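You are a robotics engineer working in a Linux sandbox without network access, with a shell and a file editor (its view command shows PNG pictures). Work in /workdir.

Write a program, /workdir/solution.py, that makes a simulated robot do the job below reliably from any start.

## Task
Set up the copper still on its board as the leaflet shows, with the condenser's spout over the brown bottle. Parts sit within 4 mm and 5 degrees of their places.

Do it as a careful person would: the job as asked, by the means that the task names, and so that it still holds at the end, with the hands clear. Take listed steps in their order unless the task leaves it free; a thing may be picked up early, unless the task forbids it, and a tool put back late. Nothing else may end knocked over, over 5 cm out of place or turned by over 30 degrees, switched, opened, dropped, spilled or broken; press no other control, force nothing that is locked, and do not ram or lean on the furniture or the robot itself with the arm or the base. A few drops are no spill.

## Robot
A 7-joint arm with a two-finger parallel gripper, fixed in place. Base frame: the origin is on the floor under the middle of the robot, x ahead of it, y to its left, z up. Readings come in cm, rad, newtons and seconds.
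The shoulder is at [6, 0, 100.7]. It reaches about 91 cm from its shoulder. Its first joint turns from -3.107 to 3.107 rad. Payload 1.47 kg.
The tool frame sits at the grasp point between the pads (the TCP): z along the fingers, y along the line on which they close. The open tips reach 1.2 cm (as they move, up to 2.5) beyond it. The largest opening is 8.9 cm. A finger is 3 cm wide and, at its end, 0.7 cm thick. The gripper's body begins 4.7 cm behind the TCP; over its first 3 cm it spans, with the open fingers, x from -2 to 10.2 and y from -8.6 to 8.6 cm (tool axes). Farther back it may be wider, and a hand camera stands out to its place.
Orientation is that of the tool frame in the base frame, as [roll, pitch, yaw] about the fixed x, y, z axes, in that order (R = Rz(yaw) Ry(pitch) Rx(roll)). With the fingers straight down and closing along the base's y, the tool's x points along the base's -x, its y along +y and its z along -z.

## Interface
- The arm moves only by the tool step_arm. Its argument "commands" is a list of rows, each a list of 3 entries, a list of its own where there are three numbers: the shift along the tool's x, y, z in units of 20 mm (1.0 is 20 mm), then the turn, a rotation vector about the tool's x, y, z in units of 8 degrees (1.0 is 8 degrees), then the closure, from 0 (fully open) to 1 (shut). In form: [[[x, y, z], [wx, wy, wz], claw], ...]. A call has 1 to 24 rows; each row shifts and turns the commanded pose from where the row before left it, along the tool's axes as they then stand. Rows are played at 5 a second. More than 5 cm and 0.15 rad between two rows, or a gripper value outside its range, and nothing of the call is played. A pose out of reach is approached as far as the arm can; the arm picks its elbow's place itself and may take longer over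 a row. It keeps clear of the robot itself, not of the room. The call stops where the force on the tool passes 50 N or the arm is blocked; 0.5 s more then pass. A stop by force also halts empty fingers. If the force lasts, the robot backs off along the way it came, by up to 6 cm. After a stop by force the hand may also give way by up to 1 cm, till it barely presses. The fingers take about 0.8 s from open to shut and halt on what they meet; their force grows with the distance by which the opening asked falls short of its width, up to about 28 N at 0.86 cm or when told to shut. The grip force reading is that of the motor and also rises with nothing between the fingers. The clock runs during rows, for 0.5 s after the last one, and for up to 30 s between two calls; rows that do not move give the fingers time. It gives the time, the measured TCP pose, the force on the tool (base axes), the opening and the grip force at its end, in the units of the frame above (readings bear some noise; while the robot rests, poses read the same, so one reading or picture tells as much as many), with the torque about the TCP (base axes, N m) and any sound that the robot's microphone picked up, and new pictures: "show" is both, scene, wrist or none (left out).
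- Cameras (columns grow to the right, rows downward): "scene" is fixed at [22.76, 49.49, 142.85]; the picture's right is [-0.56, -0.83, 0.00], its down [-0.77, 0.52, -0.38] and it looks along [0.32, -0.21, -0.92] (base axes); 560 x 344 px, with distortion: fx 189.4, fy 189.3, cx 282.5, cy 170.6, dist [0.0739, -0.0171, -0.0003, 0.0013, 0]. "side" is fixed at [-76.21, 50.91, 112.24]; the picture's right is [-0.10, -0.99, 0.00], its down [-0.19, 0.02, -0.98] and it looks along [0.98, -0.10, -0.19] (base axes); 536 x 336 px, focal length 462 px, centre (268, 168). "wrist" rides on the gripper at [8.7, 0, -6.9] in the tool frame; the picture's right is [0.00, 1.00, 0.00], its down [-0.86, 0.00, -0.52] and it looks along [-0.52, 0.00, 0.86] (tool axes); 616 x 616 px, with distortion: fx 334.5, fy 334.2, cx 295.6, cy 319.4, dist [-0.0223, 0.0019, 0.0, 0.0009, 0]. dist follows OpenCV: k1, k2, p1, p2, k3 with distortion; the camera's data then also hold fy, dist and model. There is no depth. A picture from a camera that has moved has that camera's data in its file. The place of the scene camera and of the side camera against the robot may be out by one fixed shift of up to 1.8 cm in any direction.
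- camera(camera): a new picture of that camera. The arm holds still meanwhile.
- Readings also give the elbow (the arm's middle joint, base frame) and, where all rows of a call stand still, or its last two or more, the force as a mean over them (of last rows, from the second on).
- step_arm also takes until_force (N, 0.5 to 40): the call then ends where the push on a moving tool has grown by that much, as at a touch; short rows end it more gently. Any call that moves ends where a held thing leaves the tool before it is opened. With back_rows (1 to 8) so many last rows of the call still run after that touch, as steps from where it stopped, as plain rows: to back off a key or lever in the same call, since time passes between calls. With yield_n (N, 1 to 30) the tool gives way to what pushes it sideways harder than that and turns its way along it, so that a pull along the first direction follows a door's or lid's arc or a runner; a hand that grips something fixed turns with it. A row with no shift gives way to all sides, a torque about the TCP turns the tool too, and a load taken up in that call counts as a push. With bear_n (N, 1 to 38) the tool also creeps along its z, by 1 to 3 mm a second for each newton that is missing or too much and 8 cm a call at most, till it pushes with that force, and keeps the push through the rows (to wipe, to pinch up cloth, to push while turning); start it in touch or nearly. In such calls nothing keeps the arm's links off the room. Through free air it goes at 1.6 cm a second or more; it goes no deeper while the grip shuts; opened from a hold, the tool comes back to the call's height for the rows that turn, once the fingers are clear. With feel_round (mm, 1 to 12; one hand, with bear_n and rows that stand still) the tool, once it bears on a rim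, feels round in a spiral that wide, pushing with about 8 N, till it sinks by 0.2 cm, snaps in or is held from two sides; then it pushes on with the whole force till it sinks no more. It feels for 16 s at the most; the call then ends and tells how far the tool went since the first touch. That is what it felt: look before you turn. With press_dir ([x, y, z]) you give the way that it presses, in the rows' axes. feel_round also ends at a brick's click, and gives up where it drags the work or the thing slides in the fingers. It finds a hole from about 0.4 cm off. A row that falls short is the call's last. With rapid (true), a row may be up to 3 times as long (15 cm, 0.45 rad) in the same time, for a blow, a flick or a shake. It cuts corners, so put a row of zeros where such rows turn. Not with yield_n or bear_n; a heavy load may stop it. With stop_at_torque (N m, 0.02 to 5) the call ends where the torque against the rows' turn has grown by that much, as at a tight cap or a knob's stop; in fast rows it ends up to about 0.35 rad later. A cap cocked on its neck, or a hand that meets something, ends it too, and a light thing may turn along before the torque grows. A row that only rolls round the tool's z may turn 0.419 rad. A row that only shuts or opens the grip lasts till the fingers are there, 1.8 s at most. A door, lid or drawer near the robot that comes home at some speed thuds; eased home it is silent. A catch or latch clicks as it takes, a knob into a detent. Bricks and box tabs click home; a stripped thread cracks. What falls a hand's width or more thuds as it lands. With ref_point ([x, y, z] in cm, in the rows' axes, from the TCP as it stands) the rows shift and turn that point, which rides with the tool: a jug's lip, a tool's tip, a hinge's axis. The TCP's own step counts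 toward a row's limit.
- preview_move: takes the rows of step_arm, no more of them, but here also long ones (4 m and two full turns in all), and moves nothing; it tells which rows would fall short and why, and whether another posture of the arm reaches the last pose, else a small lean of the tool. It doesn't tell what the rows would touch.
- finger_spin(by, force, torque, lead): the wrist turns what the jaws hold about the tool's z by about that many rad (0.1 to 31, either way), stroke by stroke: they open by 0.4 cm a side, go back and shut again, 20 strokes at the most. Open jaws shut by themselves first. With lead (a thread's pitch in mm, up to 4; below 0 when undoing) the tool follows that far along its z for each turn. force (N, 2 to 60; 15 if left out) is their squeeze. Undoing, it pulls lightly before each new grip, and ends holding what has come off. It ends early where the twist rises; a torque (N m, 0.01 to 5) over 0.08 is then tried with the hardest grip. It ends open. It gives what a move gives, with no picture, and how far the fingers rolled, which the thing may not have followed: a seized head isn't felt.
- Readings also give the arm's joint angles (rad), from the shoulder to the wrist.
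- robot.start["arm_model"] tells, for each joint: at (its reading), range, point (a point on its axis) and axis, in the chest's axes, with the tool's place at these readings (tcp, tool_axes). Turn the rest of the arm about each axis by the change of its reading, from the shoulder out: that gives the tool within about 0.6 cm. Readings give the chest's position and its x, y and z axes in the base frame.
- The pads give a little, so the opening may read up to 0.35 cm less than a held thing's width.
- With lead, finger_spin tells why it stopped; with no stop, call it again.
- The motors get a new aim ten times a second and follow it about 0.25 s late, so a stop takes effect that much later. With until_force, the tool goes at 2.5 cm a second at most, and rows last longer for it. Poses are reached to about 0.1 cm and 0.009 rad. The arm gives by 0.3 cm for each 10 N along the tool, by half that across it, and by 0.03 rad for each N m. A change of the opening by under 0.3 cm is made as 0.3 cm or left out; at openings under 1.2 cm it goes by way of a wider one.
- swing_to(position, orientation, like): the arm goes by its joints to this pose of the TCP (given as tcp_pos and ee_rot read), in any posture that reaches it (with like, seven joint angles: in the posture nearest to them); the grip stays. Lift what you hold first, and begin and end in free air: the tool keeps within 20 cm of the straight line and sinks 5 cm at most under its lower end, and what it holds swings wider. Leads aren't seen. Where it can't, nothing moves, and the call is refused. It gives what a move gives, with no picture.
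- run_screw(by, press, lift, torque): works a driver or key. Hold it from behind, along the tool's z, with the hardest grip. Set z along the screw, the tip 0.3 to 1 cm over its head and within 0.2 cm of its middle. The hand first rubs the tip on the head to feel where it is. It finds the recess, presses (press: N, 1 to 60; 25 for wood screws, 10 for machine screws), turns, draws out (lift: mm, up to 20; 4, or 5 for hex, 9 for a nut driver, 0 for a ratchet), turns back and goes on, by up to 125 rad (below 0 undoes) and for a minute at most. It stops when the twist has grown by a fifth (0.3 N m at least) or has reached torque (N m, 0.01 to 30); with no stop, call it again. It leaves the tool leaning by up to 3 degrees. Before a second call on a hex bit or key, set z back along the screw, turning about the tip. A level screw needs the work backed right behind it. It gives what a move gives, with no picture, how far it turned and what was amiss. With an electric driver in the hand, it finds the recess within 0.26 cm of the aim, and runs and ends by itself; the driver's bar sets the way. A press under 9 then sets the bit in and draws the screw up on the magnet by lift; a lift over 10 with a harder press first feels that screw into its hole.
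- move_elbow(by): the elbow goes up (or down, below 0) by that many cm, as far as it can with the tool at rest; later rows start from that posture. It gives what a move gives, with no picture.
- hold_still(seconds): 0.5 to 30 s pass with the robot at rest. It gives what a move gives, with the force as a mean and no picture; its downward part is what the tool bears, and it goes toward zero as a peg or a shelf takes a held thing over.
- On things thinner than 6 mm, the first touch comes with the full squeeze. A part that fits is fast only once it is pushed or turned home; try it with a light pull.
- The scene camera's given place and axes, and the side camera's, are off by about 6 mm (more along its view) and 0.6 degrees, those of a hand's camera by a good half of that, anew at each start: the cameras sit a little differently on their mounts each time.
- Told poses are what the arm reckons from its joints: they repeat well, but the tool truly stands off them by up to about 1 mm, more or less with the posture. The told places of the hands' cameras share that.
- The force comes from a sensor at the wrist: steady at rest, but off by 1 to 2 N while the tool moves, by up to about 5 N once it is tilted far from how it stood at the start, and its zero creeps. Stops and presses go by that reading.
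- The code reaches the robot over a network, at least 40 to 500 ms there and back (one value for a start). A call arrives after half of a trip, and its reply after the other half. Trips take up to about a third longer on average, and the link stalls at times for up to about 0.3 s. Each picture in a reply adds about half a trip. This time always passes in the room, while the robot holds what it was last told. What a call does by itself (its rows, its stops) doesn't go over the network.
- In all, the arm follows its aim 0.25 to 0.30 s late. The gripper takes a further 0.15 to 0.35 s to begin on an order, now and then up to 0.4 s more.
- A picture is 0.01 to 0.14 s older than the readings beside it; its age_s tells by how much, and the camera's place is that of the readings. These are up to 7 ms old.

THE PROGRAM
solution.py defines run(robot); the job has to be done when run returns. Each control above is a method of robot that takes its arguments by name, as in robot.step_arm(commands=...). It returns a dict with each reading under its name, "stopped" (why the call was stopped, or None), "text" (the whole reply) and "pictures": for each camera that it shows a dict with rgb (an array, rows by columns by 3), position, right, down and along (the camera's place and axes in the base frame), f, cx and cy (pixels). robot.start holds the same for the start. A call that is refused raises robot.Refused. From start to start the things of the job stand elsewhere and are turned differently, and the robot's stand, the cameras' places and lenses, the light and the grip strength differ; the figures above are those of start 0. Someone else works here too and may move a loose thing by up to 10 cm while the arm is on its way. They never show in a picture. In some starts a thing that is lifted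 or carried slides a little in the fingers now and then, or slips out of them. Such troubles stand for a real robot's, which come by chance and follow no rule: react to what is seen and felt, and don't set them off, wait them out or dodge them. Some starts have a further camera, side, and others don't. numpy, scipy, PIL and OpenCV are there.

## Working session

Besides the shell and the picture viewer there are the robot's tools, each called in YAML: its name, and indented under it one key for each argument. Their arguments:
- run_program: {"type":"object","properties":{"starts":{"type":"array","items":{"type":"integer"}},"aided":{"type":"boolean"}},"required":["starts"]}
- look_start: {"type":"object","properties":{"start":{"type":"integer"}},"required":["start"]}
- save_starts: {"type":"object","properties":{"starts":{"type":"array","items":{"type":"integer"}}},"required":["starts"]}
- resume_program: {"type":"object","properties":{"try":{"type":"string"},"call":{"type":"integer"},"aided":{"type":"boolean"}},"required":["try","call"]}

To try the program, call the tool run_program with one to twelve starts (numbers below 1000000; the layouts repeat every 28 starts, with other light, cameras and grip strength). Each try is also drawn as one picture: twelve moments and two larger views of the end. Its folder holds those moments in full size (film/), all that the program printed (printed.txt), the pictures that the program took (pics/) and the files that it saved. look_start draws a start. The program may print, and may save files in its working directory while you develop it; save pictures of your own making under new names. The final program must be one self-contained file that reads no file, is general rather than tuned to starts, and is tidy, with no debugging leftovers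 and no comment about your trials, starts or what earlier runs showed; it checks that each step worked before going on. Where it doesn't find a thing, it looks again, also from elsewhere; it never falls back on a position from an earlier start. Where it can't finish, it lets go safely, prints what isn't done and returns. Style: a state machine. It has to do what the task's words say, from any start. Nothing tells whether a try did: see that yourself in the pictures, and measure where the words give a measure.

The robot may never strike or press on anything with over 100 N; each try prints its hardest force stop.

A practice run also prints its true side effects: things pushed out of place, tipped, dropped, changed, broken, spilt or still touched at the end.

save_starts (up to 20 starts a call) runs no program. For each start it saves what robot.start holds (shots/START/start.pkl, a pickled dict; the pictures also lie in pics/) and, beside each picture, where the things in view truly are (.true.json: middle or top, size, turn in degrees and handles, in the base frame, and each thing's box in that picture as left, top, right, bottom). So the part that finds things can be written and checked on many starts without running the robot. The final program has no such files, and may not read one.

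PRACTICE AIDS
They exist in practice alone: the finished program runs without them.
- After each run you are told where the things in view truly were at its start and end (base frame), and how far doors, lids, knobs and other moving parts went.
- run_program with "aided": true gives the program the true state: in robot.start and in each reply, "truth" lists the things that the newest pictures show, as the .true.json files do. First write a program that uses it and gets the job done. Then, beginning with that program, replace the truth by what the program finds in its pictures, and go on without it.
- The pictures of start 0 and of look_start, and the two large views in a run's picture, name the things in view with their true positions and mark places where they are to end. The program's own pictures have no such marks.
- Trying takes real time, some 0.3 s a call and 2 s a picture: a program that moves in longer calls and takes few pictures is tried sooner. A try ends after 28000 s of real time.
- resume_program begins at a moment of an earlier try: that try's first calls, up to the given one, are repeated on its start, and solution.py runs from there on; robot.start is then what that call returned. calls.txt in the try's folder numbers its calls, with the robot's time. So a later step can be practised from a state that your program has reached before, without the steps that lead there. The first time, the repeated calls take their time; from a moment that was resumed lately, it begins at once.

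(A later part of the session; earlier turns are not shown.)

```bash
cd /workdir; cat src/80_job.py src/90_run.py
```

```text
# ---------------------------------------------------------------------------
# The job
# ---------------------------------------------------------------------------

# Where to look for the board from: turns of the arm about its shoulder, round after round.
LOOKOUTS = rad([[-5, 25, 55], [70, 40, 10], [-20, -45, -70], [85, 110, 135]])
# Where to look for the parts: x and y in the board's frame, the hand's heading against the board, its tilt.
SURVEYS = ([(-8, -24, -60, 30), (-4, -24, 20, 20), (-12, 0, 0, 15), (-2, 0, 70, 30),
            (6, 22, 50, 35), (-8, 24, -30, 20), (4, 12, -50, 30)],
           [(10, 26, 0, 40), (-10, 26, 60, 20), (-12, 10, -60, 20), (0, -4, 0, 40),
            (-12, -10, 60, 20), (0, -18, -30, 40), (-8, -30, -20, 10)])
# Sideways shifts (cm) with which to try again where a part lands on a rim.
NUDGES = [vec(0, 0, 0)] + [level(angle, size) for size in (0.15, 0.3) for angle in rad([0, 180, 90, 270])]
TOUCH, PUSH = 4.0, 7.0  # N
SEATED = 0.35
TWISTED = 0.3  # the upper arm's roll from which the elbow is set upright again


class Job:
    """A state machine: each state is a method that does one step, checks it and returns the next state."""

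    def __init__(self, robot):
        self.arm = Arm(robot)
        self.kin = self.arm.kin
        self.bench = None
        self.part = self.grip = self.goal = None  # what is being moved, how, and where to
        self.parking = False  # whether the goal is only a spot on the table
        self.held = None  # the thing in the fingers, in the tool frame
        self.taken = None  # that thing's pose in the tool frame, and the hand's pose, as the fingers shut
        self.misses = []  # hand poses at which they didn't get hold
        self.unsure = False  # whether the part was let go higher than expected
        self.views = []
        self.lost = []  # where parts were last seen
        self.vetted = {}  # parts, as they stood, that will still be within reach at their turn
        self.tries = Counter()
        self.problem = None  # why the job can't be finished

    def run(self):
        state = self.find_board
        while state:
            try:
                state = state()
            except Exception as error:
                state = self.fail(f"{type(error).__name__} in {state.__name__}: {error}")

    # Helpers

    def again(self, what, limit):
        """Count a try; False once there have been too many."""
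        self.tries[what] += 1
        return self.tries[what] <= limit

    def fail(self, problem):
        self.problem = self.problem or problem
        return self.give_up if self.again("give up", 3) else self.report

    def lose(self, names):
        """Forget where these parts are, and with them all that stood on them."""
        bench, names = self.bench, set(names)
        for name, part in PARTS.items():
            if name in names or (name in bench.fixed and names.intersection(bench.bases(part))):
                names.add(name)
                bench.fixed.discard(name)
                self.lost.append(bench.things.pop(name).centre)
        bench.shaken |= names
        return self.look_again

    def planner(self):
        balls = laden_balls(self.arm.width, self.held) if self.held else hand_balls(self.arm.opening)
        return Planner(self.kin, balls, self.bench.obstacles())

    def go(self, *goals):
        """Go to the first of the goals to which there is a free way; False if the hand didn't get there."""
        arm, planner = self.arm, self.planner()
        height = self.bench.table + (0 if self.held else COIL.height + 2)  # an empty hand passes over the parts
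        ways = (planner.route(arm.aim, goal, margin, height) for margin in (2.0, 0.8) for goal in goals)
        way = next(filter(None, ways), [])
        for stop in way:
            if abs(arm.joints[2]) > TWISTED and planner.may_swing(arm.joints, arm.aim):
                arm.swing(arm.aim)
            if not self.intact() or not arm.travel(stop):
                return False
        return bool(way)

    def look_at(self, target, distance, heading, tilt):
        """A list with a picture of the target, empty if the hand finds no place to take it from."""
        return [self.arm.look()] if self.go(*self.planner().vantages(target, distance, heading, tilt)[:4]) else []

    def look_round(self, target, distance):
        bearing = self.kin.azimuth(target)
        return sum((self.look_at(target, distance, bearing + rad(turn), rad(tilt))
                    for turn, tilt in ((-70, 5), (0, 45), (70, 5))), [])

    def vanished(self, views):
        """The parts that the views don't show; one that was in its place gets a closer look first."""
        bench = self.bench
        return [name for name in bench.gone(PARTS, views)
                if name not in bench.fixed or bench.gone([name], self.look_round(bench.things[name].centre, 27))]

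    def finder(self, bench, part):
        return GripFinder(self.kin, part, bench.obstacles(part.name), self.misses)

    def standoff(self, hand):
        """The pose from which the hand comes in to the part, or to which it leaves."""
        pose = self.bench.things[self.part.name].pose
        return backed(hand, STANDOFF, self.finder(self.bench, self.part).descents([hand], self.grip.hold, pose)[1][0])

    def held_thing(self, hand):
        return Thing(self.held.shape, hand @ self.held.pose)

    def intact(self):
        """False if the fingers have lost what they held."""
        return not self.held or self.grip.hold.fills(self.arm.width, 0.6)

    def gauge(self, view):
        """Note it if the view shows that the part has slid or swung in the fingers."""
        (pose, then), hand, others = self.taken, view.tool, self.bench.others()
        downs = [-UP, -hand.R @ then.R[2]] if angle_between(hand.R[2], then.R[2]) > rad(15) else [-UP]
        loose = self.part.name in self.bench.shaken and self.part.shape is not DIAL
        fit = slid(Thing(self.part.shape, hand @ pose), view, downs, others, loose)
        unmoved = refine(self.held_thing(hand), [view], UNMOVED, others)
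        if clarity(fit, [view], others) > 1.3 * clarity(unmoved, [view], others):
            self.held = Thing(fit.shape, hand.inverse() @ fit.pose)

    def seated_hand(self):
        """The hand's pose when what it holds is at its goal."""
        place = self.goal if self.parking else self.bench.place(self.part)
        if not self.parking and not self.part.shape.keyed:
            place = Pose.upright(place.p, self.goal.yaw)
        return place @ self.held.pose.inverse()

    # Finding things

    def find_board(self):
        """Look down from high up, further round each time, till the board shows."""
        arm, kin = self.arm, self.kin
        if not self.again("board", len(LOOKOUTS)):
            return self.fail("the board is nowhere to be seen")
        high = kin.shoulder[2] + 17
        arm.travel(arm.aim.shifted(UP * max(high - arm.aim.p[2], 0)))
        turns = LOOKOUTS[self.tries["board"] - 1]
        for turn in sorted(turns, reverse=bool(kin.azimuth(arm.aim.p) > turns[1])):
            arm.swing(hand_pose(kin.around(turn, 44, high), turn, rad(31)))
            self.views.append(arm.look())
        height = table_height(calibrate(arm.mount, self.views))
        frame = height and find_board(self.views, height, kin.around(turns[1], 45, 0))
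        if not frame:
            return self.find_board
        self.bench = Bench(frame)
        return self.survey

    def survey(self):
        """Take pictures all over the table, from other places than the time before."""
        bench, first = self.bench, not self.tries["survey"]
        stops = SURVEYS[self.tries["survey"] % len(SURVEYS)]
        self.tries["survey"] += 1
        bench.cluttered, views = True, []
        if (bench.frame.local(self.arm.aim.p)[1] > 0) != (stops[0][1] > 0):
            stops = stops[::-1]
        for x, y, heading, tilt in stops:
            views += self.look_at(bench.frame((x, y, 3)), 34, bench.frame.yaw + rad(heading), rad(tilt))
        if first:
            calibrate(self.arm.mount, self.views + views)
            bench.measure_fixtures(self.views + views)
        self.views = views
        return self.identify

    def look_again(self):
        """Look round the places where parts were last seen."""
        bench, places = self.bench, self.lost
        if not self.again("lost", 15):
            return self.fail("parts keep getting lost")
        self.go(Planner(self.kin, hand_balls(OPEN), bench.obstacles()).hover(self.arm.aim, 0))
        self.arm.grip(OPEN)
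        bench.cluttered, self.lost, self.views = True, [], []
        for i, place in enumerate(places):
            if all(norm((place - other)[:2]) > 8 for other in places[:i]):
                self.views += self.look_round(place * [1, 1, 0] + UP * (bench.table + 4), 32)
        gone = self.vanished(self.views)
        if gone:
            self.lose(gone)
            self.lost = []
        return self.identify

    def identify(self):
        """Find the missing parts in the last pictures, and look closely at the doubtful ones."""
        bench, seen = self.bench, []
        for part, thing in bench.search(self.views):
            if part.name not in bench.things and len(seen) < 4 and all(norm(thing.centre - p) > 3 for p in seen):
                seen.append(thing.centre)
                bench.search(self.look_round(thing.centre, 25), LIKELY, thing.centre)
        if bench.missing() and self.again(("missing", bench.missing()[0].name), 2):
            return self.survey
        bench.cluttered, self.views = False, []
        return self.choose

    # Deciding

    def way_to_place(self, bench, name):
        part = PARTS[name]
        return self.finder(bench, part).best_handling(bench.things[name].pose, [bench.place(part)], part.shape.keyed)

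    def way_to_park(self, bench, name):
        """The best way to stand a part on a free spot or, if it has fallen awkwardly, to lay it there."""
        part, pose, robot = PARTS[name], bench.things[name].pose, self.kin.shoulder

        def way_to_stand(start, room):
            return self.finder(room, part).best_handling(start, room.stands(part, robot), part.shape is PIPE)

        stand = way_to_stand(pose, bench)
        if pose.lean < FALLEN or stand and (stand.cost < HARD or self.tries["laid", name]):
            return stand
        future, berths = bench.at_turn_of(name), bench.berths(part, pose, robot)
        berths = list(itertools.islice((berth for berth in berths if way_to_stand(berth, future)), 3)) or berths
        lay = self.finder(bench, part).best_handling(pose, berths, part.shape.keyed)
        if stand or lay:
            return lay if lay and not (stand and stand.cost < lay.cost + 2) else stand
        return self.finder(bench, part).best_handling(pose, bench.shifts(part, pose, robot), part.shape.keyed)

    def rescue(self):
        """A handling that moves a part away before the growing still shuts it in, or None."""
        bench = self.bench
        for name in bench.loose()[1:]:
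            thing = bench.things.get(name)
            if thing and self.vetted.get(name) is not thing and bench.things["plank"].distance(thing.centre, 9) < 9:
                later = self.way_to_place(bench.at_turn_of(name), name)
                if later and later.cost < HARD:
                    self.vetted[name] = thing
                    continue
                now = self.way_to_park(bench, name)
                if now and not (later and later.cost < now.cost + 1) and self.again(("rescue", name), 6):
                    return now
        return None

    def make_room(self, name):
        """A handling that parks the part for a new grip, or else a neighbour that is in the hand's way."""
        bench = self.bench
        found, centre = self.way_to_park(bench, name), bench.things[name].centre
        neighbours = [other for other in bench.loose() if other != name and other in bench.things]
        for other in sorted(neighbours, key=lambda other: norm(bench.things[other].centre - centre))[:3]:
            aside = not found and self.way_to_park(bench, other)
            if aside and self.way_to_park(bench.with_part(other, aside.goal), name):
                return aside
        return found

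    def choose(self):
        """Tick off what is in its place, and decide what to move next, by which grip and where to."""
        bench = self.bench
        if self.problem:
            return self.give_up
        if not bench.loose():
            return self.inspect
        part = PARTS[bench.loose()[0]]
        if part.name not in bench.things:
            return self.fail(f"the {part.name} is nowhere to be seen")
        if bench.in_place(part, rad(2.5 if self.tries[part.name] < 3 else 4)):
            bench.fixed.add(part.name)
            return self.choose
        rescue = self.rescue()
        if not rescue and not self.again(part.name, 12):
            return self.fail(f"the {part.name} doesn't get to its place")
        lying = bench.things[part.name].fallen and part.shape is not DIAL
        burden = bench.burden(part.name)
        direct = None if rescue or lying or burden else self.way_to_place(bench, part.name)
        handling = rescue or direct or self.make_room(burden or part.name)
        if not handling:
            return self.fail(f"the hand has no room to take the {part.name}")
        self.part, self.grip, self.goal, self.parking = handling.part, handling.grip, handling.goal, not direct
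        return self.approach

    # Moving a part

    def approach(self):
        """Come near in two steps, and see each time that the part and its neighbours are where they were."""
        arm, bench, name = self.arm, self.bench, self.part.name
        thing, arm.opening = bench.things[name], self.grip.hold.opening
        heading, tilt, _ = hand_angles(thing.pose @ self.grip.hand)
        views = self.look_at(thing.centre, 27, heading + rad(30), max(tilt, rad(10)))
        if name in bench.shaken:
            views += self.look_at(thing.centre, 22, heading - rad(60), rad(40))
        gone = bench.gone(bench.loose(), views[-1:])
        if gone:
            return self.lose(gone)
        if name in bench.shaken and views:
            bench.things[name] = bench.relocated(name, views) or thing
            if angle_between(bench.things[name].pose.axis, thing.pose.axis) > rad(7) and self.again(("askew", name), 3):
                return self.choose
        if not self.go(self.standoff(bench.things[name].pose @ self.grip.hand)):
            return self.lose([name])
        self.views = views + [arm.look()]
        gone = bench.gone(bench.loose(), self.views[-1:])
        if gone or not self.confirm():
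            return self.lose(gone or [name])
        pose = bench.things[name].pose
        cramped = np.isinf(self.finder(bench, self.part).descents([pose @ self.grip.hand], self.grip.hold, pose)[0][0])
        return self.choose if cramped and self.again(("cramped", name), 2) else self.reach

    def confirm(self):
        """False if the newest view shows that the part isn't where it was; else all the views refine its pose."""
        bench, name = self.bench, self.part.name
        hidden = share_in_sight(bench.things[name], self.views[-1], bench.others(name)) < 0.2
        fit = (hidden or bench.refitted(name, self.views[-1:])) and bench.refitted(name, self.views)
        bench.things[name] = fit or bench.things[name]
        return bool(fit)

    def reach(self):
        """Bring the open fingers round the part."""
        arm = self.arm
        hand = self.bench.things[self.part.name].pose @ self.grip.hand
        outside = self.standoff(hand)
        if arm.travel(outside) and (arm.creep(hand, 0.4, TOUCH) or arm.pose.near(hand, 0.4, 0.05)):
            self.views.append(arm.look())
            if self.confirm():
                return self.grasp
        self.misses.append(hand)
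        arm.travel(outside, 1.5)
        return self.lose([self.part.name])

    def grasp(self):
        """Shut the fingers, and see by their opening that they are on the part."""
        arm, hold, name = self.arm, self.grip.hold, self.part.name
        arm.grip(hold.width + 0.5)
        arm.grip(hold.width - 1.1)
        if not hold.fills(arm.width, 0.45):
            self.misses.append(arm.aim)
            arm.grip(hold.opening)
            arm.travel(self.standoff(arm.aim), 1.5)
            return self.lose([name])
        pose = arm.pose.inverse() @ self.bench.things.pop(name).pose
        middle, axis = (pose @ self.grip.frame)(UP * (hold.low + hold.high) / 2), (pose @ self.grip.frame).axis
        pose = pose.turned(turn_onto(axis, axis * [1, 0, 1]), middle)  # the pads square and centre it
        self.held = Thing(self.part.shape, pose.shifted(vec(0, -middle[1], 0)))
        self.taken, self.unsure, self.tries["carry"] = (self.held.pose, arm.pose), False, 0
        return self.lift

    def lift(self):
        """Raise the part straight up till it is clear of what it stood on or in."""
        arm, planner = self.arm, self.planner()
        poses = [arm.aim.shifted(UP * rise) for rise in np.arange(0.8, self.part.depth + 1.7, 0.4)]
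        gaps = np.minimum(planner.rate(poses)[0], 0.7)
        arm.creep(poses[int(np.argmax(gaps > gaps.max() - 0.05))], 0.4, 20)
        return self.dropped if not self.intact() else self.put_down if self.parking else self.carry

    def dropped(self):
        """Note where the part left the fingers."""
        self.lost.append(self.held_thing(self.arm.pose).centre)
        self.bench.shaken.add(self.part.name)
        self.held, self.tries["laid", self.part.name] = None, 0
        self.arm.grip(self.grip.hold.opening)
        return self.look_again

    def peeks(self, view, side):
        """Poses to one side of the part's place from which its base shows past it, the best first."""
        bench, planner = self.bench, self.planner()
        hover = planner.hover(self.seated_hand(), self.part.depth + 2)
        heading = hand_angles(hover)[0]
        poses = [hover.shifted(level(heading, -back) + level(heading + np.pi / 2, side * aside) + UP * up)
                 for back in (-3, 1, 5, 9) for aside in (3, 7) for up in (0, 4)]
        poses = [pose for pose, gap in zip(poses, planner.rate(poses, 0.3)[0]) if gap > 1.2]

        def worth(pose):
            there, held = view.imagined(pose), self.held_thing(pose)
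            shares = [share_in_sight(bench.things[name], there, bench.others(name) + [held])
                      for name in bench.bases(self.part)]
            return min(shares) - 0.02 * norm(pose.p - hover.p)

        return sorted(poses, key=worth, reverse=True)

    def carry(self):
        """Bring the part near its place, and take a picture of it and its base from either side."""
        if not self.again("carry", 2):
            return self.set_aside
        views = []
        for side in (-1, 1):
            arrived = self.go(*self.peeks(self.views[-1], side)[:3])
            if not self.intact():
                return self.dropped
            if arrived:
                views.append(self.arm.look())
        if not views:
            return self.carry
        self.views = views
        return self.align

    def align(self):
        """Measure how the part sits in the fingers and where its base stands."""
        bench = self.bench
        self.gauge(self.views[-1])
        views = [view.without(self.held_thing(view.tool)) for view in self.views]
        for name in bench.bases(self.part):
            fit = bench.refitted(name, views)
            if not fit:
                return self.carry
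            bench.things[name] = fit
        return self.seat

    def seat(self):
        """Lower the part onto its base."""
        if self.go(self.planner().hover(self.seated_hand(), self.part.depth + 2)) and self.insert():
            return self.release
        return self.carry if self.intact() else self.dropped

    def insert(self):
        """Lower the part till it bears, with nudges if it lands on a rim. True if it has gone in by its depth."""
        arm, depth = self.arm, self.part.depth
        for count, nudge in enumerate(NUDGES):
            aim = self.seated_hand().shifted(nudge)
            if arm.travel(aim.shifted(UP * (depth + (0.5 if count else 1.2))), 1.2) and self.intact():
                arm.creep(aim.shifted(UP * -0.6), 0.12, PUSH)
            if not self.intact():
                return False
            if self.proud() > SEATED and count % 4 == 0:
                self.gauge(arm.look())
            self.unsure = abs(self.proud()) > SEATED
            if self.proud() < np.clip(depth - 1, SEATED, 1.2):
                return True
            arm.creep(arm.aim.shifted(UP * 0.6), 0.3, 20)
        arm.travel(self.seated_hand().shifted(UP * (depth + 2)), 1.2)
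        return False

    def proud(self):
        """How much higher the part is than its goal."""
        return self.arm.pose.p[2] - self.seated_hand().p[2]

    def set_aside(self):
        """Choose a spot on the table for the part in the fingers."""
        bench, part, robot, planner = self.bench, self.part, self.kin.shoulder, self.planner()
        if not self.again("set aside", 12):
            return self.fail(f"the {part.name} can't be put down")
        spots = bench.stands(part, robot) + bench.berths(part, self.held_thing(self.arm.aim).pose, robot)
        for spot in spots[self.tries["put down", part.name] % len(spots):]:
            spins = HEADINGS[:1 if part.shape is PIPE or part.shape.keyed and spot.lean > FALLEN else None]
            goals = [spot @ Pose.upright((0, 0, 0), spin) for spin in spins]
            hands = [goal @ self.held.pose.inverse() for goal in goals]
            costs = self.finder(bench, part).descents(hands, self.grip.hold, spot)[0]
            costs += [0.005 * planner.effort(self.arm.aim, hand) if level_enough(hand) else np.inf for hand in hands]
            if np.isfinite(costs.min()):
                self.goal, self.parking = goals[costs.argmin()], True
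                return self.put_down
        return self.fail(f"there is no room for the {part.name}")

    def put_down(self):
        """Lower the part onto the table, or into the rack."""
        arm, bench, name = self.arm, self.bench, self.part.name
        racked = name in RACKED and self.goal.lean < FALLEN
        if self.go(self.planner().hover(self.seated_hand(), 2 + racked * self.part.depth)) and self.intact():
            view = arm.look()
            self.gauge(view)
            if racked:
                rack = bench.refitted("rack", [view.without(self.held_thing(view.tool))]) or bench.things["rack"]
                self.goal, bench.things["rack"] = rack.pose @ bench.things["rack"].pose.inverse() @ self.goal, rack
                if self.insert():
                    return self.release
            elif arm.travel(self.seated_hand().shifted(UP * 1.5), 1.2):
                arm.creep(self.seated_hand().shifted(UP * -1.0), 0.12, TOUCH)
                if self.intact() and self.proud() < 1.2:
                    self.tries["laid", name] = int(self.goal.lean > FALLEN)
                    return self.release
        self.tries["put down", name] += 1
        return self.set_aside if self.intact() else self.dropped

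    def release(self):
        """Let go and back away."""
        arm = self.arm
        self.bench.things[self.part.name] = self.held_thing(self.seated_hand())
        self.held = None
        arm.grip(self.grip.hold.opening)
        arm.travel(self.standoff(arm.aim), 1.5)
        return self.check

    def check(self):
        """See that the part stands where it was put; if that is in doubt, see from all sides how it stands."""
        bench, name = self.bench, self.part.name
        thing, views = bench.things[name], [self.arm.look()]
        fit = bench.refitted(name, views)
        if not fit or not fit.pose.near(thing.pose, 0.35, 0.05) or self.unsure or self.part.shape is CUP:
            fit = bench.relocated(name, views + self.look_round(thing.centre, 24))
        if not fit:
            return self.lose([name])
        bench.things[name] = fit
        if fit.upright and self.part.shape is not DIAL:
            bench.shaken.discard(name)
        if self.part.shape is COIL and not self.parking:  # it may have turned the cup
            bench.things["cup"] = bench.refitted("cup", views) or bench.things["cup"]
            if not bench.in_place(PARTS["cup"]):
                bench.fixed.discard("cup")
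        return self.choose

    # Ending

    def inspect(self):
        """Look the whole still over."""
        gone = self.vanished(self.look_round(self.bench.frame((0, 1, 16)), 36))
        return self.lose(gone) if gone else self.withdraw

    def give_up(self):
        """Put down what the fingers hold: on a free spot or, failing that, on what is below."""
        if self.held and self.tries["give up"] == 1:
            return self.set_aside
        if self.held:
            self.arm.creep(self.arm.aim.shifted(UP * (self.bench.table - self.arm.aim.p[2])), 0.4, TOUCH)
            self.held = None
            self.arm.grip(self.grip.hold.opening)
        return self.withdraw if self.bench else self.report

    def withdraw(self):
        """Take the hand clear of the table."""
        kin = self.kin
        azimuth = kin.azimuth(self.bench.frame.p)
        self.go(hand_pose(kin.around(azimuth, 34, kin.shoulder[2] + 15), azimuth, rad(10)))
        return self.report

    def report(self):
        if self.problem:
            print(f"Not in place: {', '.join(self.bench.loose() if self.bench else PARTS)}. Reason: {self.problem}.")
        else:
            print("The still is set up.")
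        return None


def run(robot):
    Job(robot).run()
```

```bash
cd /workdir; cat src/55_bench.py src/75_grips.py
```

```text
# ---------------------------------------------------------------------------
# What is known of the table
# ---------------------------------------------------------------------------

# How far a fit may shift along, and turn about, x, y and z.
STANDING = (0.5, 0.5, 0, 0, 0, 0)
STANDING_KEYED = (0.5, 0.5, 0, 0, 0, 0.08)
PERCHED = (0.3, 0.3, 0.3, 0, 0, 0.03)
TUMBLED = (0.5, 0.5, 0.5, 0.15, 0.15, 0.15)
IN_HAND = (0.1, 0.03, 0.1, 0.003, 0.02, 0.003)
UNMOVED = (0.03, 0.03, 0.03, 0, 0, 0)
# How well a fit has to match the pictures.
SURE, LIKELY, DOUBTFUL = 0.38, 0.28, 0.2
OUTLINED = 0.24  # by its edges alone, as in deep shade
PLAY = 0.12  # how far a part may be set off the middle of its base


def fit_board(rough, views):
    turned = [Thing(BOARD, pose) for pose in spun(rough.pose, np.arange(-7.5, 8, 1.5))]
    fits = [refine(board, views, (1, 1, 0.7, 0, 0, 0.04)) for board in slide(turned, views, (), (1.4, 1.4, 1.8))[:4]]
    return max(fits, key=lambda board: match(board, views))


def find_board(views, height, around):
    """The board's pose, or None."""
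    evidence = Evidence(views, Pose(around * [1, 1, 0] + vec(-60, -60, height)), (120, 120, 11.5), 0.9)
    boards = [fit_board(board, views) for board in evidence.standing(BOARD, 0, 60, 3)]
    best = max(boards, key=lambda board: match(board, views), default=None)
    return best.pose if best and match(best, views) > SURE else None


def clarity(fit, views, others):
    return edge_match(fit, views, others)[0] * np.sqrt(colour_match(fit, views, others))


def support(fit, views, others):
    """How much of the pictures a fit accounts for; for telling fits of the same thing apart."""
    length = sum(len(visible_contour(view, fit, others)[0]) for view in views)
    return length * max(edge_match(fit, views, others)[0] - 0.05, 0) * np.sqrt(colour_match(fit, views, others))


def slid(thing, view, downs, others, loose):
    """The best fit of a thing in the fingers that may have slid one of the ways down; if loose, swung too."""
    hand = view.tool
    pivot, turns = hand(UP * finger_reach(view.width)), rad([-10, -5, 0, 5, 10] if loose else [0])
    swung = [thing.pose.turned(rotation(hand.R[:, 1] * turn), pivot) for turn in turns]
    fits = []
    for down, far in itertools.product(downs, np.arange(0, 1.9, 0.3)):
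        rough = [Thing(thing.shape, pose.shifted(far * down)) for pose in swung]
        best = slide(rough, [view], others, (0.5 if loose else 0.2, 0, 0.2), hand.R)[0]
        fits.append(refine(best, [view], IN_HAND, others, hand.R))
    return max(fits, key=lambda fit: clarity(fit, [view], others))


def shown(fit, views, others):
    """Whether the views bear out a fit of a thing that is expected there."""
    return match(fit, views, others) > DOUBTFUL or edge_match(fit, views, others)[0] > OUTLINED


def settle(rough, views, others, table):
    """The best fit that comes of rough guesses at one place; an upright one in case of doubt."""
    def worth(fit):
        return support(fit, views, others) * (not fit.sinks_into(table))

    others = [other for other in others if other.distance(rough[0].centre, 20.0) < 20]
    views = best_views(rough[0], views, others, 6)
    rough = sorted(slide(rough, views[:3], others, (0.9, 0.9, 0.9)), key=lambda thing: thing.sinks_into(table - 0.3))
    fit = max((refine(refine(thing, views, TUMBLED, others), views, TUMBLED, others) for thing in rough[:6]), key=worth)
    if fit.fallen:
        return fit.lifted_onto(table)
    righted = Thing(fit.shape, fit.pose.turned(turn_onto(fit.pose.axis, UP), fit.centre))
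    righted = snap(righted, views, PERCHED, others, (0.6, 0.6, 0.3))
    return fit if worth(fit) > 1.1 * worth(righted) else righted


def grounded(shape, R):
    """The pose in which the shape, turned that way, rests over the origin."""
    return Pose(-R @ shape.centre * [1, 1, 0] - UP * (shape.skin @ R[2]).min(), R)


def spout_match(pose, views, others):
    return match(Thing(SPOUT, pose), views, [Thing(CUP_BODY, pose), *others])


def with_spout(poses, views, others):
    """The cup at that one of the poses, which differ in their turn, at which its spout matches the views best."""
    hiding = [Thing(CUP_BODY, poses[0]), *others]
    poses = sorted(poses, key=lambda pose: -colour_match(Thing(SPOUT, pose), views, hiding))[:20]
    return Thing(CUP, max(poses, key=lambda pose: spout_match(pose, views, others)))


def oriented(pose, views, others):
    """The cup at that pose, but turned or upended if its spout shows elsewhere: its body looks alike either way."""
    best = Thing(CUP, pose)
    for way_up in (pose, pose @ from_below(CUP.height)):
        cup = with_spout(spun(way_up, np.arange(0, 360, 3)), views, others)
        if spout_match(cup.pose, views, others) > 1.3 * spout_match(best.pose, views, others) + 0.03:
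            best = cup
    return best


class Bench:
    """The board, what stands round it, and the parts whose places are known."""

    def __init__(self, frame):
        self.things = {}
        self.fixed = set(FITTINGS)  # what is in its place for good
        self.shaken = {"thermometer"}  # parts that may not stand upright
        self.cluttered = True  # whether unknown things may stand on the table
        self.set_board(frame)
        self.set_leaflet(frame @ Pose((6, -10, 0), rotation(vec(0, LEAFLET_LEAN, 0))))

    def set_board(self, frame):
        self.frame, self.table = frame, frame.p[2]
        self.things.update({name: Thing(shape, frame @ Pose(at)) for name, (shape, at) in FITTINGS.items()})

    def set_leaflet(self, pose):
        self.things.update(leaflet=Thing(LEAFLET, pose), foot=Thing(LEAFLET_FOOT, Pose.upright(pose.p, pose.yaw)))

    def others(self, *names):
        return [thing for name, thing in self.things.items() if name not in names]

    def obstacles(self, *names):
        ground = CLUTTER if self.cluttered else TABLE
        return self.others(*names) + [Thing(ground, self.frame), Thing(SURROUNDINGS, self.frame)]

    def missing(self):
        return [part for part in PARTS.values() if part.name not in self.things]

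    def loose(self):
        return [name for name in PARTS if name not in self.fixed]

    def bases(self, part):
        return ("head", "coil") if part.shape is PIPE else (part.base,)

    def place(self, part):
        """Where the part belongs, given where its base stands."""
        base = self.things[part.base].pose
        if part.shape is PIPE:
            head, coil = (self.things[name].pose(UP * self.things[name].shape.height) for name in self.bases(part))
            yaw = np.arctan2(*(coil - head)[1::-1])
            middle = (head + coil) / 2 * [1, 1, 0] + UP * (base.p[2] + part.seat)
            return Pose.upright(middle - level(yaw, PIPE_SPAN / 2), yaw)
        if part.shape is DIAL:
            return Pose.upright(base(WELL + UP * part.seat))
        root, foot = part.base, base(UP * part.seat)
        while root in PARTS:
            root = PARTS[root].base
        off = (self.things[root].pose.p - foot) * [1, 1, 0]  # the play in each joint serves to keep the stack plumb
        return Pose.upright(foot + unit(off) * min(norm(off), PLAY), self.frame.yaw - np.pi / 2)

    def in_place(self, part, leeway=rad(4)):
        pose, place = self.things[part.name].pose, self.place(part)
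        off, turn = pose.p - place.p, abs(wrap(pose.yaw - place.yaw)) * part.shape.keyed
        return norm(off[:2]) < 0.55 and abs(off[2]) < 0.4 and pose.lean < rad(5) and turn < leeway

    def burden(self, name):
        """The part that stands on that one, or None."""
        return next((part.name for part in PARTS.values()
                     if part.base == name and part.name in self.things and self.in_place(part)), None)

    def with_part(self, name, pose):
        bench = copy.copy(self)
        bench.things = {**self.things, name: Thing(PARTS[name].shape, pose)}
        return bench

    def with_placed(self, names):
        """The bench as it will be with these parts in their places."""
        return reduce(lambda bench, name: bench.with_part(name, bench.place(PARTS[name])), names, self)

    def at_turn_of(self, name):
        return self.with_placed(self.loose()[:self.loose().index(name)])

    def free_spots(self, part, robot):
        """Points on the table where the part can wait without being in the way, the best first."""
        spots = self.frame(list(itertools.product(np.arange(-17, 14, 2.5), np.arange(-31, 32, 2.5), [0])))
        above = spots[:, None] + UP * vec(1.5, 5, 9, 15, 23)[:, None]
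        around = [thing for name, thing in self.things.items() if name != part.name or not thing.fallen]
        around += self.with_placed(PARTS).others() + [Thing(SURROUNDINGS, self.frame)]
        gaps = np.array([thing.distance(above, 18.0).min(1) for thing in around])
        to_edge = np.abs(self.frame.local(spots)[:, None, :2] - TABLE.bounds.box[:, :2]).min((1, 2))
        room = np.minimum(gaps.min(0), np.minimum(to_edge + 5, 13))
        spare = np.min([gap - 5 * thing.fallen for thing, gap in zip(around, gaps)], 0)  # a fallen part needs more room
        order = np.argsort(0.15 * np.abs(norm((spots - robot)[:, :2]) - 52) - np.minimum(room, spare))
        return [spots[i] for i in order if room[i] > norm(part.shape.skin - part.shape.centre).max() + 0.5]

    def stands(self, part, robot):
        """Poses in which the part can wait upright."""
        if part.name in RACKED:
            return [self.things["rack"].pose @ pose for pose in RACKED[part.name]]
        return [Pose(spot) for spot in self.free_spots(part, robot)[:13:4]]

    def shifts(self, part, pose, robot):
        """Poses in which the part can wait the same way up as now."""
        return [Pose.upright(spot, turn) @ grounded(part.shape, pose.R)
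                for spot in self.free_spots(part, robot)[:13:4] for turn in rad([0, 50, -50])]

    def berths(self, part, pose, robot):
        """Poses in which the part, now at that pose, can wait on its side; first those crosswise to the robot."""
        lying = grounded(part.shape, rotation(vec(np.copysign(part.lies, pose.R[2, 1]), 0, 0)))
        spots = self.free_spots(part, robot)[:13:4]
        return [Pose.upright(spot, np.arctan2(*(robot - spot)[1::-1]) - np.arctan2(*lying.axis[1::-1]) + turn) @ lying
                for turns in rad([[-90, 90, -130], [-45, 45, 0]]) for spot in spots for turn in turns]

    def measure_fixtures(self, views):
        board = fit_board(Thing(BOARD, self.frame), views)
        self.set_board(board.pose)
        self.set_leaflet(snap(self.things["leaflet"], views, (0.5, 0.5, 0, 0, 0, 0.03), [board],
                              span=(3, 7, 0), turns=rad(np.arange(-5, 6))).pose)

    def refitted(self, name, views):
        """The known thing fitted to new views, or None if they don't show it near its place."""
        thing, others = self.things[name], self.others(name)
        slack = TUMBLED if not thing.upright else STANDING_KEYED if thing.shape.keyed else STANDING
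        fit = snap(thing, views, slack, others, (0.5, 0.5, 0))
        if fit.shape is CUP:
            fit = refine(with_spout(spun(fit.pose, np.arange(-12, 13, 1.5)), views, others), views, slack, others)
        return fit.lifted_onto(self.table) if shown(fit, views, others) else None

    def relocated(self, name, views):
        """As refitted, for views from several sides and a part that may have come to rest askew or on something."""
        thing, others = self.things[name], self.others(name)
        turns = [np.zeros(3)] + [level(way, lean) for way in rad(np.arange(0, 360, 45)) for lean in rad([10, 20])]
        rough = [Thing(thing.shape, thing.pose.turned(rotation(thing.pose.R @ turn), thing.centre)) for turn in turns]
        fit, plain = settle(rough, views, others, self.table), self.refitted(name, views)
        if plain and support(fit, views, others) < 1.1 * support(plain, views, others):
            fit = plain
        if not shown(fit, views, others):
            return None
        return oriented(fit.pose, views, others) if fit.shape is CUP else fit

    def gone(self, names, views):
        """Those of the things that one of the views should show, but that the views don't show."""
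        def lacks(name):
            shares = [share_in_sight(self.things[name], view, self.others(name)) for view in views]
            showing = [view for view, share in zip(views, shares) if share > 0.3]
            return max(shares, default=0) > 0.7 and not self.refitted(name, showing)

        return [name for name in names if name in self.things and lacks(name)]

    def standing_guesses(self, part, evidence, views):
        """Fits of an upright part where the evidence is best, and at its place."""
        known, shape = self.others(), CUP_BODY if part.shape is CUP else part.shape
        if shape is PIPE:
            fits = [snap(thing, views, STANDING_KEYED, self.hiding(thing), turns=rad([-3, 0, 3]))
                    for thing in evidence.standing(PIPE, -RACK.bounds.box[0, 2], 60, 3)]
        else:
            rough = evidence.standing(shape, 0, 1, 6)
            rough += [thing for thing in evidence.standing(shape, PLANK.height, 1, 6)
                      if self.things["plank"].distance(thing.pose.p, 1.0) < 0.3]
            fits = [snap(thing, views, STANDING, known) for thing in rough]
        if all(name in self.fixed for name in self.bases(part)):
            fits.append(snap(Thing(shape, self.place(part)), views, STANDING, known, span=(0.3, 0.3, 0)))
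        return fits

    def any_guesses(self, part, evidence, views):
        """Fits of a part that may also lie, lean or rest on something; one for each place."""
        others, found = self.others(), []
        fits = [(1.0, settle(rough, views, others, self.table))
                for rough in evidence.tumbled(CUP_BODY if part.shape is CUP else part.shape, 3)]
        fits += [(1.1, fit) for fit in self.standing_guesses(part, evidence, views)]
        for _, fit in sorted(fits, key=lambda each: -each[0] * support(each[1], views, self.hiding(each[1]))):
            if all(norm(fit.centre - other.centre) > 2.5 for other in found):
                found.append(fit)
        return found

    def hiding(self, guess):
        """What may hide a guess from view."""
        return self.others() + [Thing(RACK, guess.pose)] * (guess.shape is PIPE and "rack" not in self.things)

    def evidence(self, views, near):
        """What the views show besides the known things, all over the table or near a point."""
        low, high = TABLE.bounds.box[:, :2] + [[0.5], [-0.5]]
        if near is not None:
            middle = np.clip(self.frame.local(near)[:2], low, high)
            low, high = np.maximum(low, middle - 11), np.minimum(high, middle + 11)
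        views = [view.without(*self.others("plank", "big ring", "small ring")) for view in views]
        return Evidence(views, self.frame @ Pose((*low, 0)), (*(high - low), 12.5), 0.6)

    def taken(self, thing):
        """Whether a loose part is known to stand at the thing's place."""
        return any(name in PARTS and name not in self.fixed and other.shape is not STOVE
                   and norm((thing.centre - other.centre)[:2]) < 2.2 for name, other in self.things.items())

    def overlaps(self, thing):
        skin = thing.pose(thing.shape.skin)
        return (self.taken(thing) or thing.sinks_into(self.table)
                or any(np.mean(other.distance(skin, 0.0) < -0.3) > 0.15 for other in self.others()))

    def accept(self, part, thing, views):
        if thing.shape is STOVE and thing.pose.lean > rad(135):  # it looks the same either way up
            thing = Thing(STOVE, thing.pose @ from_below(STOVE.height))
        if thing.shape is CUP_BODY:
            thing = oriented(thing.pose, views, self.others())
        self.things[part.name] = thing
        if part.shape is PIPE and "rack" not in self.things:
            self.things["rack"] = Thing(RACK, thing.pose)

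    def search(self, views, needed=SURE, near=None):
        """Look for the missing parts, first standing, then fallen. Returns the doubtful finds, the best first."""
        options = []
        for last in (False, False, True):
            parts = [part for part in self.missing() if last or part.name not in self.shaken]
            evidence = self.evidence(views, near) if parts else None
            guesses = self.any_guesses if last else self.standing_guesses
            options = [(match(thing, views, self.hiding(thing)), part, thing)
                       for part in parts for thing in guesses(part, evidence, views)]
            options.sort(key=lambda option: -option[0])
            for score, part, thing in options:
                if score > needed and part.name not in self.things and not self.overlaps(thing):
                    self.accept(part, thing, views)
        return [(part, thing) for score, part, thing in options
                if score > DOUBTFUL and part.name not in self.things and not self.overlaps(thing)]


# ---------------------------------------------------------------------------
# Choosing a grip
# ---------------------------------------------------------------------------

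HEADINGS = rad(np.arange(0, 360, 10))
USUAL_TILTS = rad([0, 10, 20, 30])
ALL_TILTS = rad([-90, -80, -70, -60, -52, -45, -38, -30, -23, -15, 0, 10, 20, 30, 40, 50, 55, 60, 70, 80, 90])
SLANTS = rad([0, -25, 25])
STANDOFF = 6.0
EASY, HARD = 2.5, 7.0  # costs


@dataclass(eq=False)
class Pinch:
    """How the pads lie on a hold: tilted against its axis, with their leading corner past it by depth."""
    hold: Hold
    tilt: float
    depth: float
    rise: float  # that corner's height over the hold's low end

    @staticmethod
    def choices(hold, tilt, lying):
        """The deepest pinch and, for a lying part, shallow ones that stay above the table."""
        sin, cos, steep = abs(np.sin(tilt)), max(np.cos(tilt), 1e-6), abs(tilt) / rad(45)
        full = (1.5 + 1.4 * min(steep, 1)) * cos + np.clip(1.3 * steep - 1.3, 0, 0.9) * sin
        depths = [depth for depth in hold.width / 2 + vec(0.5, 0.15, -0.14, -0.36) if 0.3 < depth < full - 0.2]
        return [Pinch(hold, tilt, full, 3 * sin)] + [Pinch(hold, tilt, depth, sin * min(depth / cos, 3))
                                                     for depth in depths * lying]

    @cached_property
    def hand(self):
        """The hand's pose in the hold's frame, with the camera on the side of x."""
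        side = np.copysign(1, self.tilt)
        corner = hand_pose((side * self.depth, 0, self.hold.low + self.rise), 0, self.tilt)
        return corner @ Pose((-1.5 * side, 0, -finger_reach(self.hold.width)))

    @cached_property
    def contact(self):
        """The length of the line along which a pad bears."""
        line = self.hand.local(np.linspace(UP * self.hold.low, UP * self.hold.high, 40))
        on_pad = (np.abs(line[:, 0]) < 1.5) & (line[:, 2] < finger_reach(self.hold.width))
        return on_pad.mean() * (self.hold.high - self.hold.low)


@dataclass(eq=False)
class Grip:
    pinch: Pinch
    heading: float  # about the hold's axis or, if that is flat, about the part's

    @property
    def hold(self):
        return self.pinch.hold

    @property
    def frame(self):
        turn = Pose.upright((0, 0, 0), self.heading)
        return turn @ self.hold.frame if self.hold.flat else self.hold.frame @ turn

    @cached_property
    def hand(self):
        """The hand's pose in the part's frame."""
        return self.frame @ self.pinch.hand


@cache
def grips_on(hold, tilt, lying):
    return [Grip(pinch, heading) for pinch in Pinch.choices(hold, tilt, lying) for heading in HEADINGS]


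@dataclass
class Handling:
    """A way to move a part: by which grip, and to which pose."""
    part: Part
    grip: Grip
    goal: Pose
    cost: float


def level_enough(hand):
    """Whether the fingers point somewhat down and close along a nearly level line."""
    return (np.abs(hand_angles(hand)[1:]) < rad([76, 20])).all()


class GripFinder:
    """Finds grips on a part among obstacles. It shuns hand poses at which the fingers didn't get hold."""

    def __init__(self, kin, part, obstacles, misses=()):
        self.kin, self.part, self.obstacles, self.misses = kin, part, obstacles, misses

    def descents(self, hands, hold, pose):
        """For hand poses at the part: the cost of coming in and working the fingers, and the slant to come in at."""
        def add(costs, width, back, slant, least):
            able = np.flatnonzero(np.isfinite(costs))
            poses, balls = [backed(hands[i], back, slant) for i in able], hand_balls(width)
            if poses:
                gaps, cost = Planner(self.kin, balls, self.obstacles).rate(poses, 0.5)
                own = Planner(self.kin, balls, [Thing(self.part.shape, pose)]).gaps(poses)[0]
                free = (gaps >= least) & (own > (-0.25 if width == hold.width else 0.05))
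                costs[able] += np.where(free, cost / 3, np.inf)
            return costs

        there = add(add(np.zeros(len(hands)), hold.opening, 0, 0, 0.1), hold.width, 0, 0, 0.05)
        ways = []
        for slant in SLANTS:
            costs = np.where(ways[0] < there + 0.2, np.inf, there + 0.2) if ways else there.copy()
            ways.append(add(add(costs, hold.opening, STANDOFF / 2, slant, 0.2), hold.opening, STANDOFF, slant, 0.4))
        return np.min(ways, 0), SLANTS[np.argmin(ways, 0)]

    def demerit(self, grip, hand):
        """What speaks against a grip, apart from the room round it."""
        (_, tilt, roll), rank = hand_angles(hand), self.part.holds.index(grip.hold)
        crosswise = self.part.shape is PIPE and rank == 0 and np.cos(grip.heading) ** 2
        return (0.3 * min(rank, 3) + 0.5 * (tilt / rad(45) - 0.35) ** 2 + (roll / rad(12)) ** 2 + 2 * crosswise
                + 0.5 * max(1.2 - grip.pinch.contact, 0) + 3 * max(0.9 - grip.pinch.depth, 0)
                + 3 * sum(hand.near(miss, 2, rad(14)) for miss in self.misses))

    def usable(self, grips, pose):
        """Those of the grips by which the hand can take, or leave, the part at that pose, with their costs."""
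        found = {}
        for hold in self.part.holds:
            hands = {grip: pose @ grip.hand for grip in grips if grip.hold is hold}
            hands = {grip: hand for grip, hand in hands.items() if level_enough(hand)}
            for (grip, hand), cost in zip(hands.items(), self.descents(list(hands.values()), hold, pose)[0]):
                if np.isfinite(cost):
                    found[grip] = cost + self.demerit(grip, hand)
        return found

    def best_handling(self, pose, places, keyed):
        """The best way to take the part at pose and to leave it at one of the places, or None.

        Unless keyed, it may end turned about its own axis."""
        best = None
        for holds, tilts in ((self.part.holds[:1], USUAL_TILTS), (self.part.holds, ALL_TILTS)):
            grips = [grip for hold in holds for tilt in ([0.0] if hold.flat else tilts)
                     for grip in grips_on(hold, tilt, bool(pose.lean > FALLEN) and not hold.flat)]
            taken = self.usable(grips, pose)
            pinches = {grip.pinch for grip in taken}
            grips = taken if keyed else [grip for grip in grips if grip.pinch in pinches]
            for place in places if taken else ():
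                for (a, taking), (b, leaving) in itertools.product(taken.items(), self.usable(grips, place).items()):
                    if a is b or (a.pinch is b.pinch and not keyed):
                        turn = angle_between(pose.R @ a.hand.R[:, 1], place.R @ b.hand.R[:, 1])
                        cost = taking + leaving + 0.1 * turn
                        if not best or cost < best.cost:
                            best = Handling(self.part, a, place @ b.hand @ a.hand.inverse(), cost)
                if best and best.cost < EASY:
                    return best
        return best


def laden_balls(width, held):
    """The hand's balls, and points on the thing that it holds (given in the tool frame)."""
    skin = held.pose(held.shape.skin)
    skin = skin[np.unique(np.round(skin / 1.2), axis=0, return_index=True)[1]]
    return np.vstack([hand_balls(width), np.c_[skin, np.zeros(len(skin))]])
```

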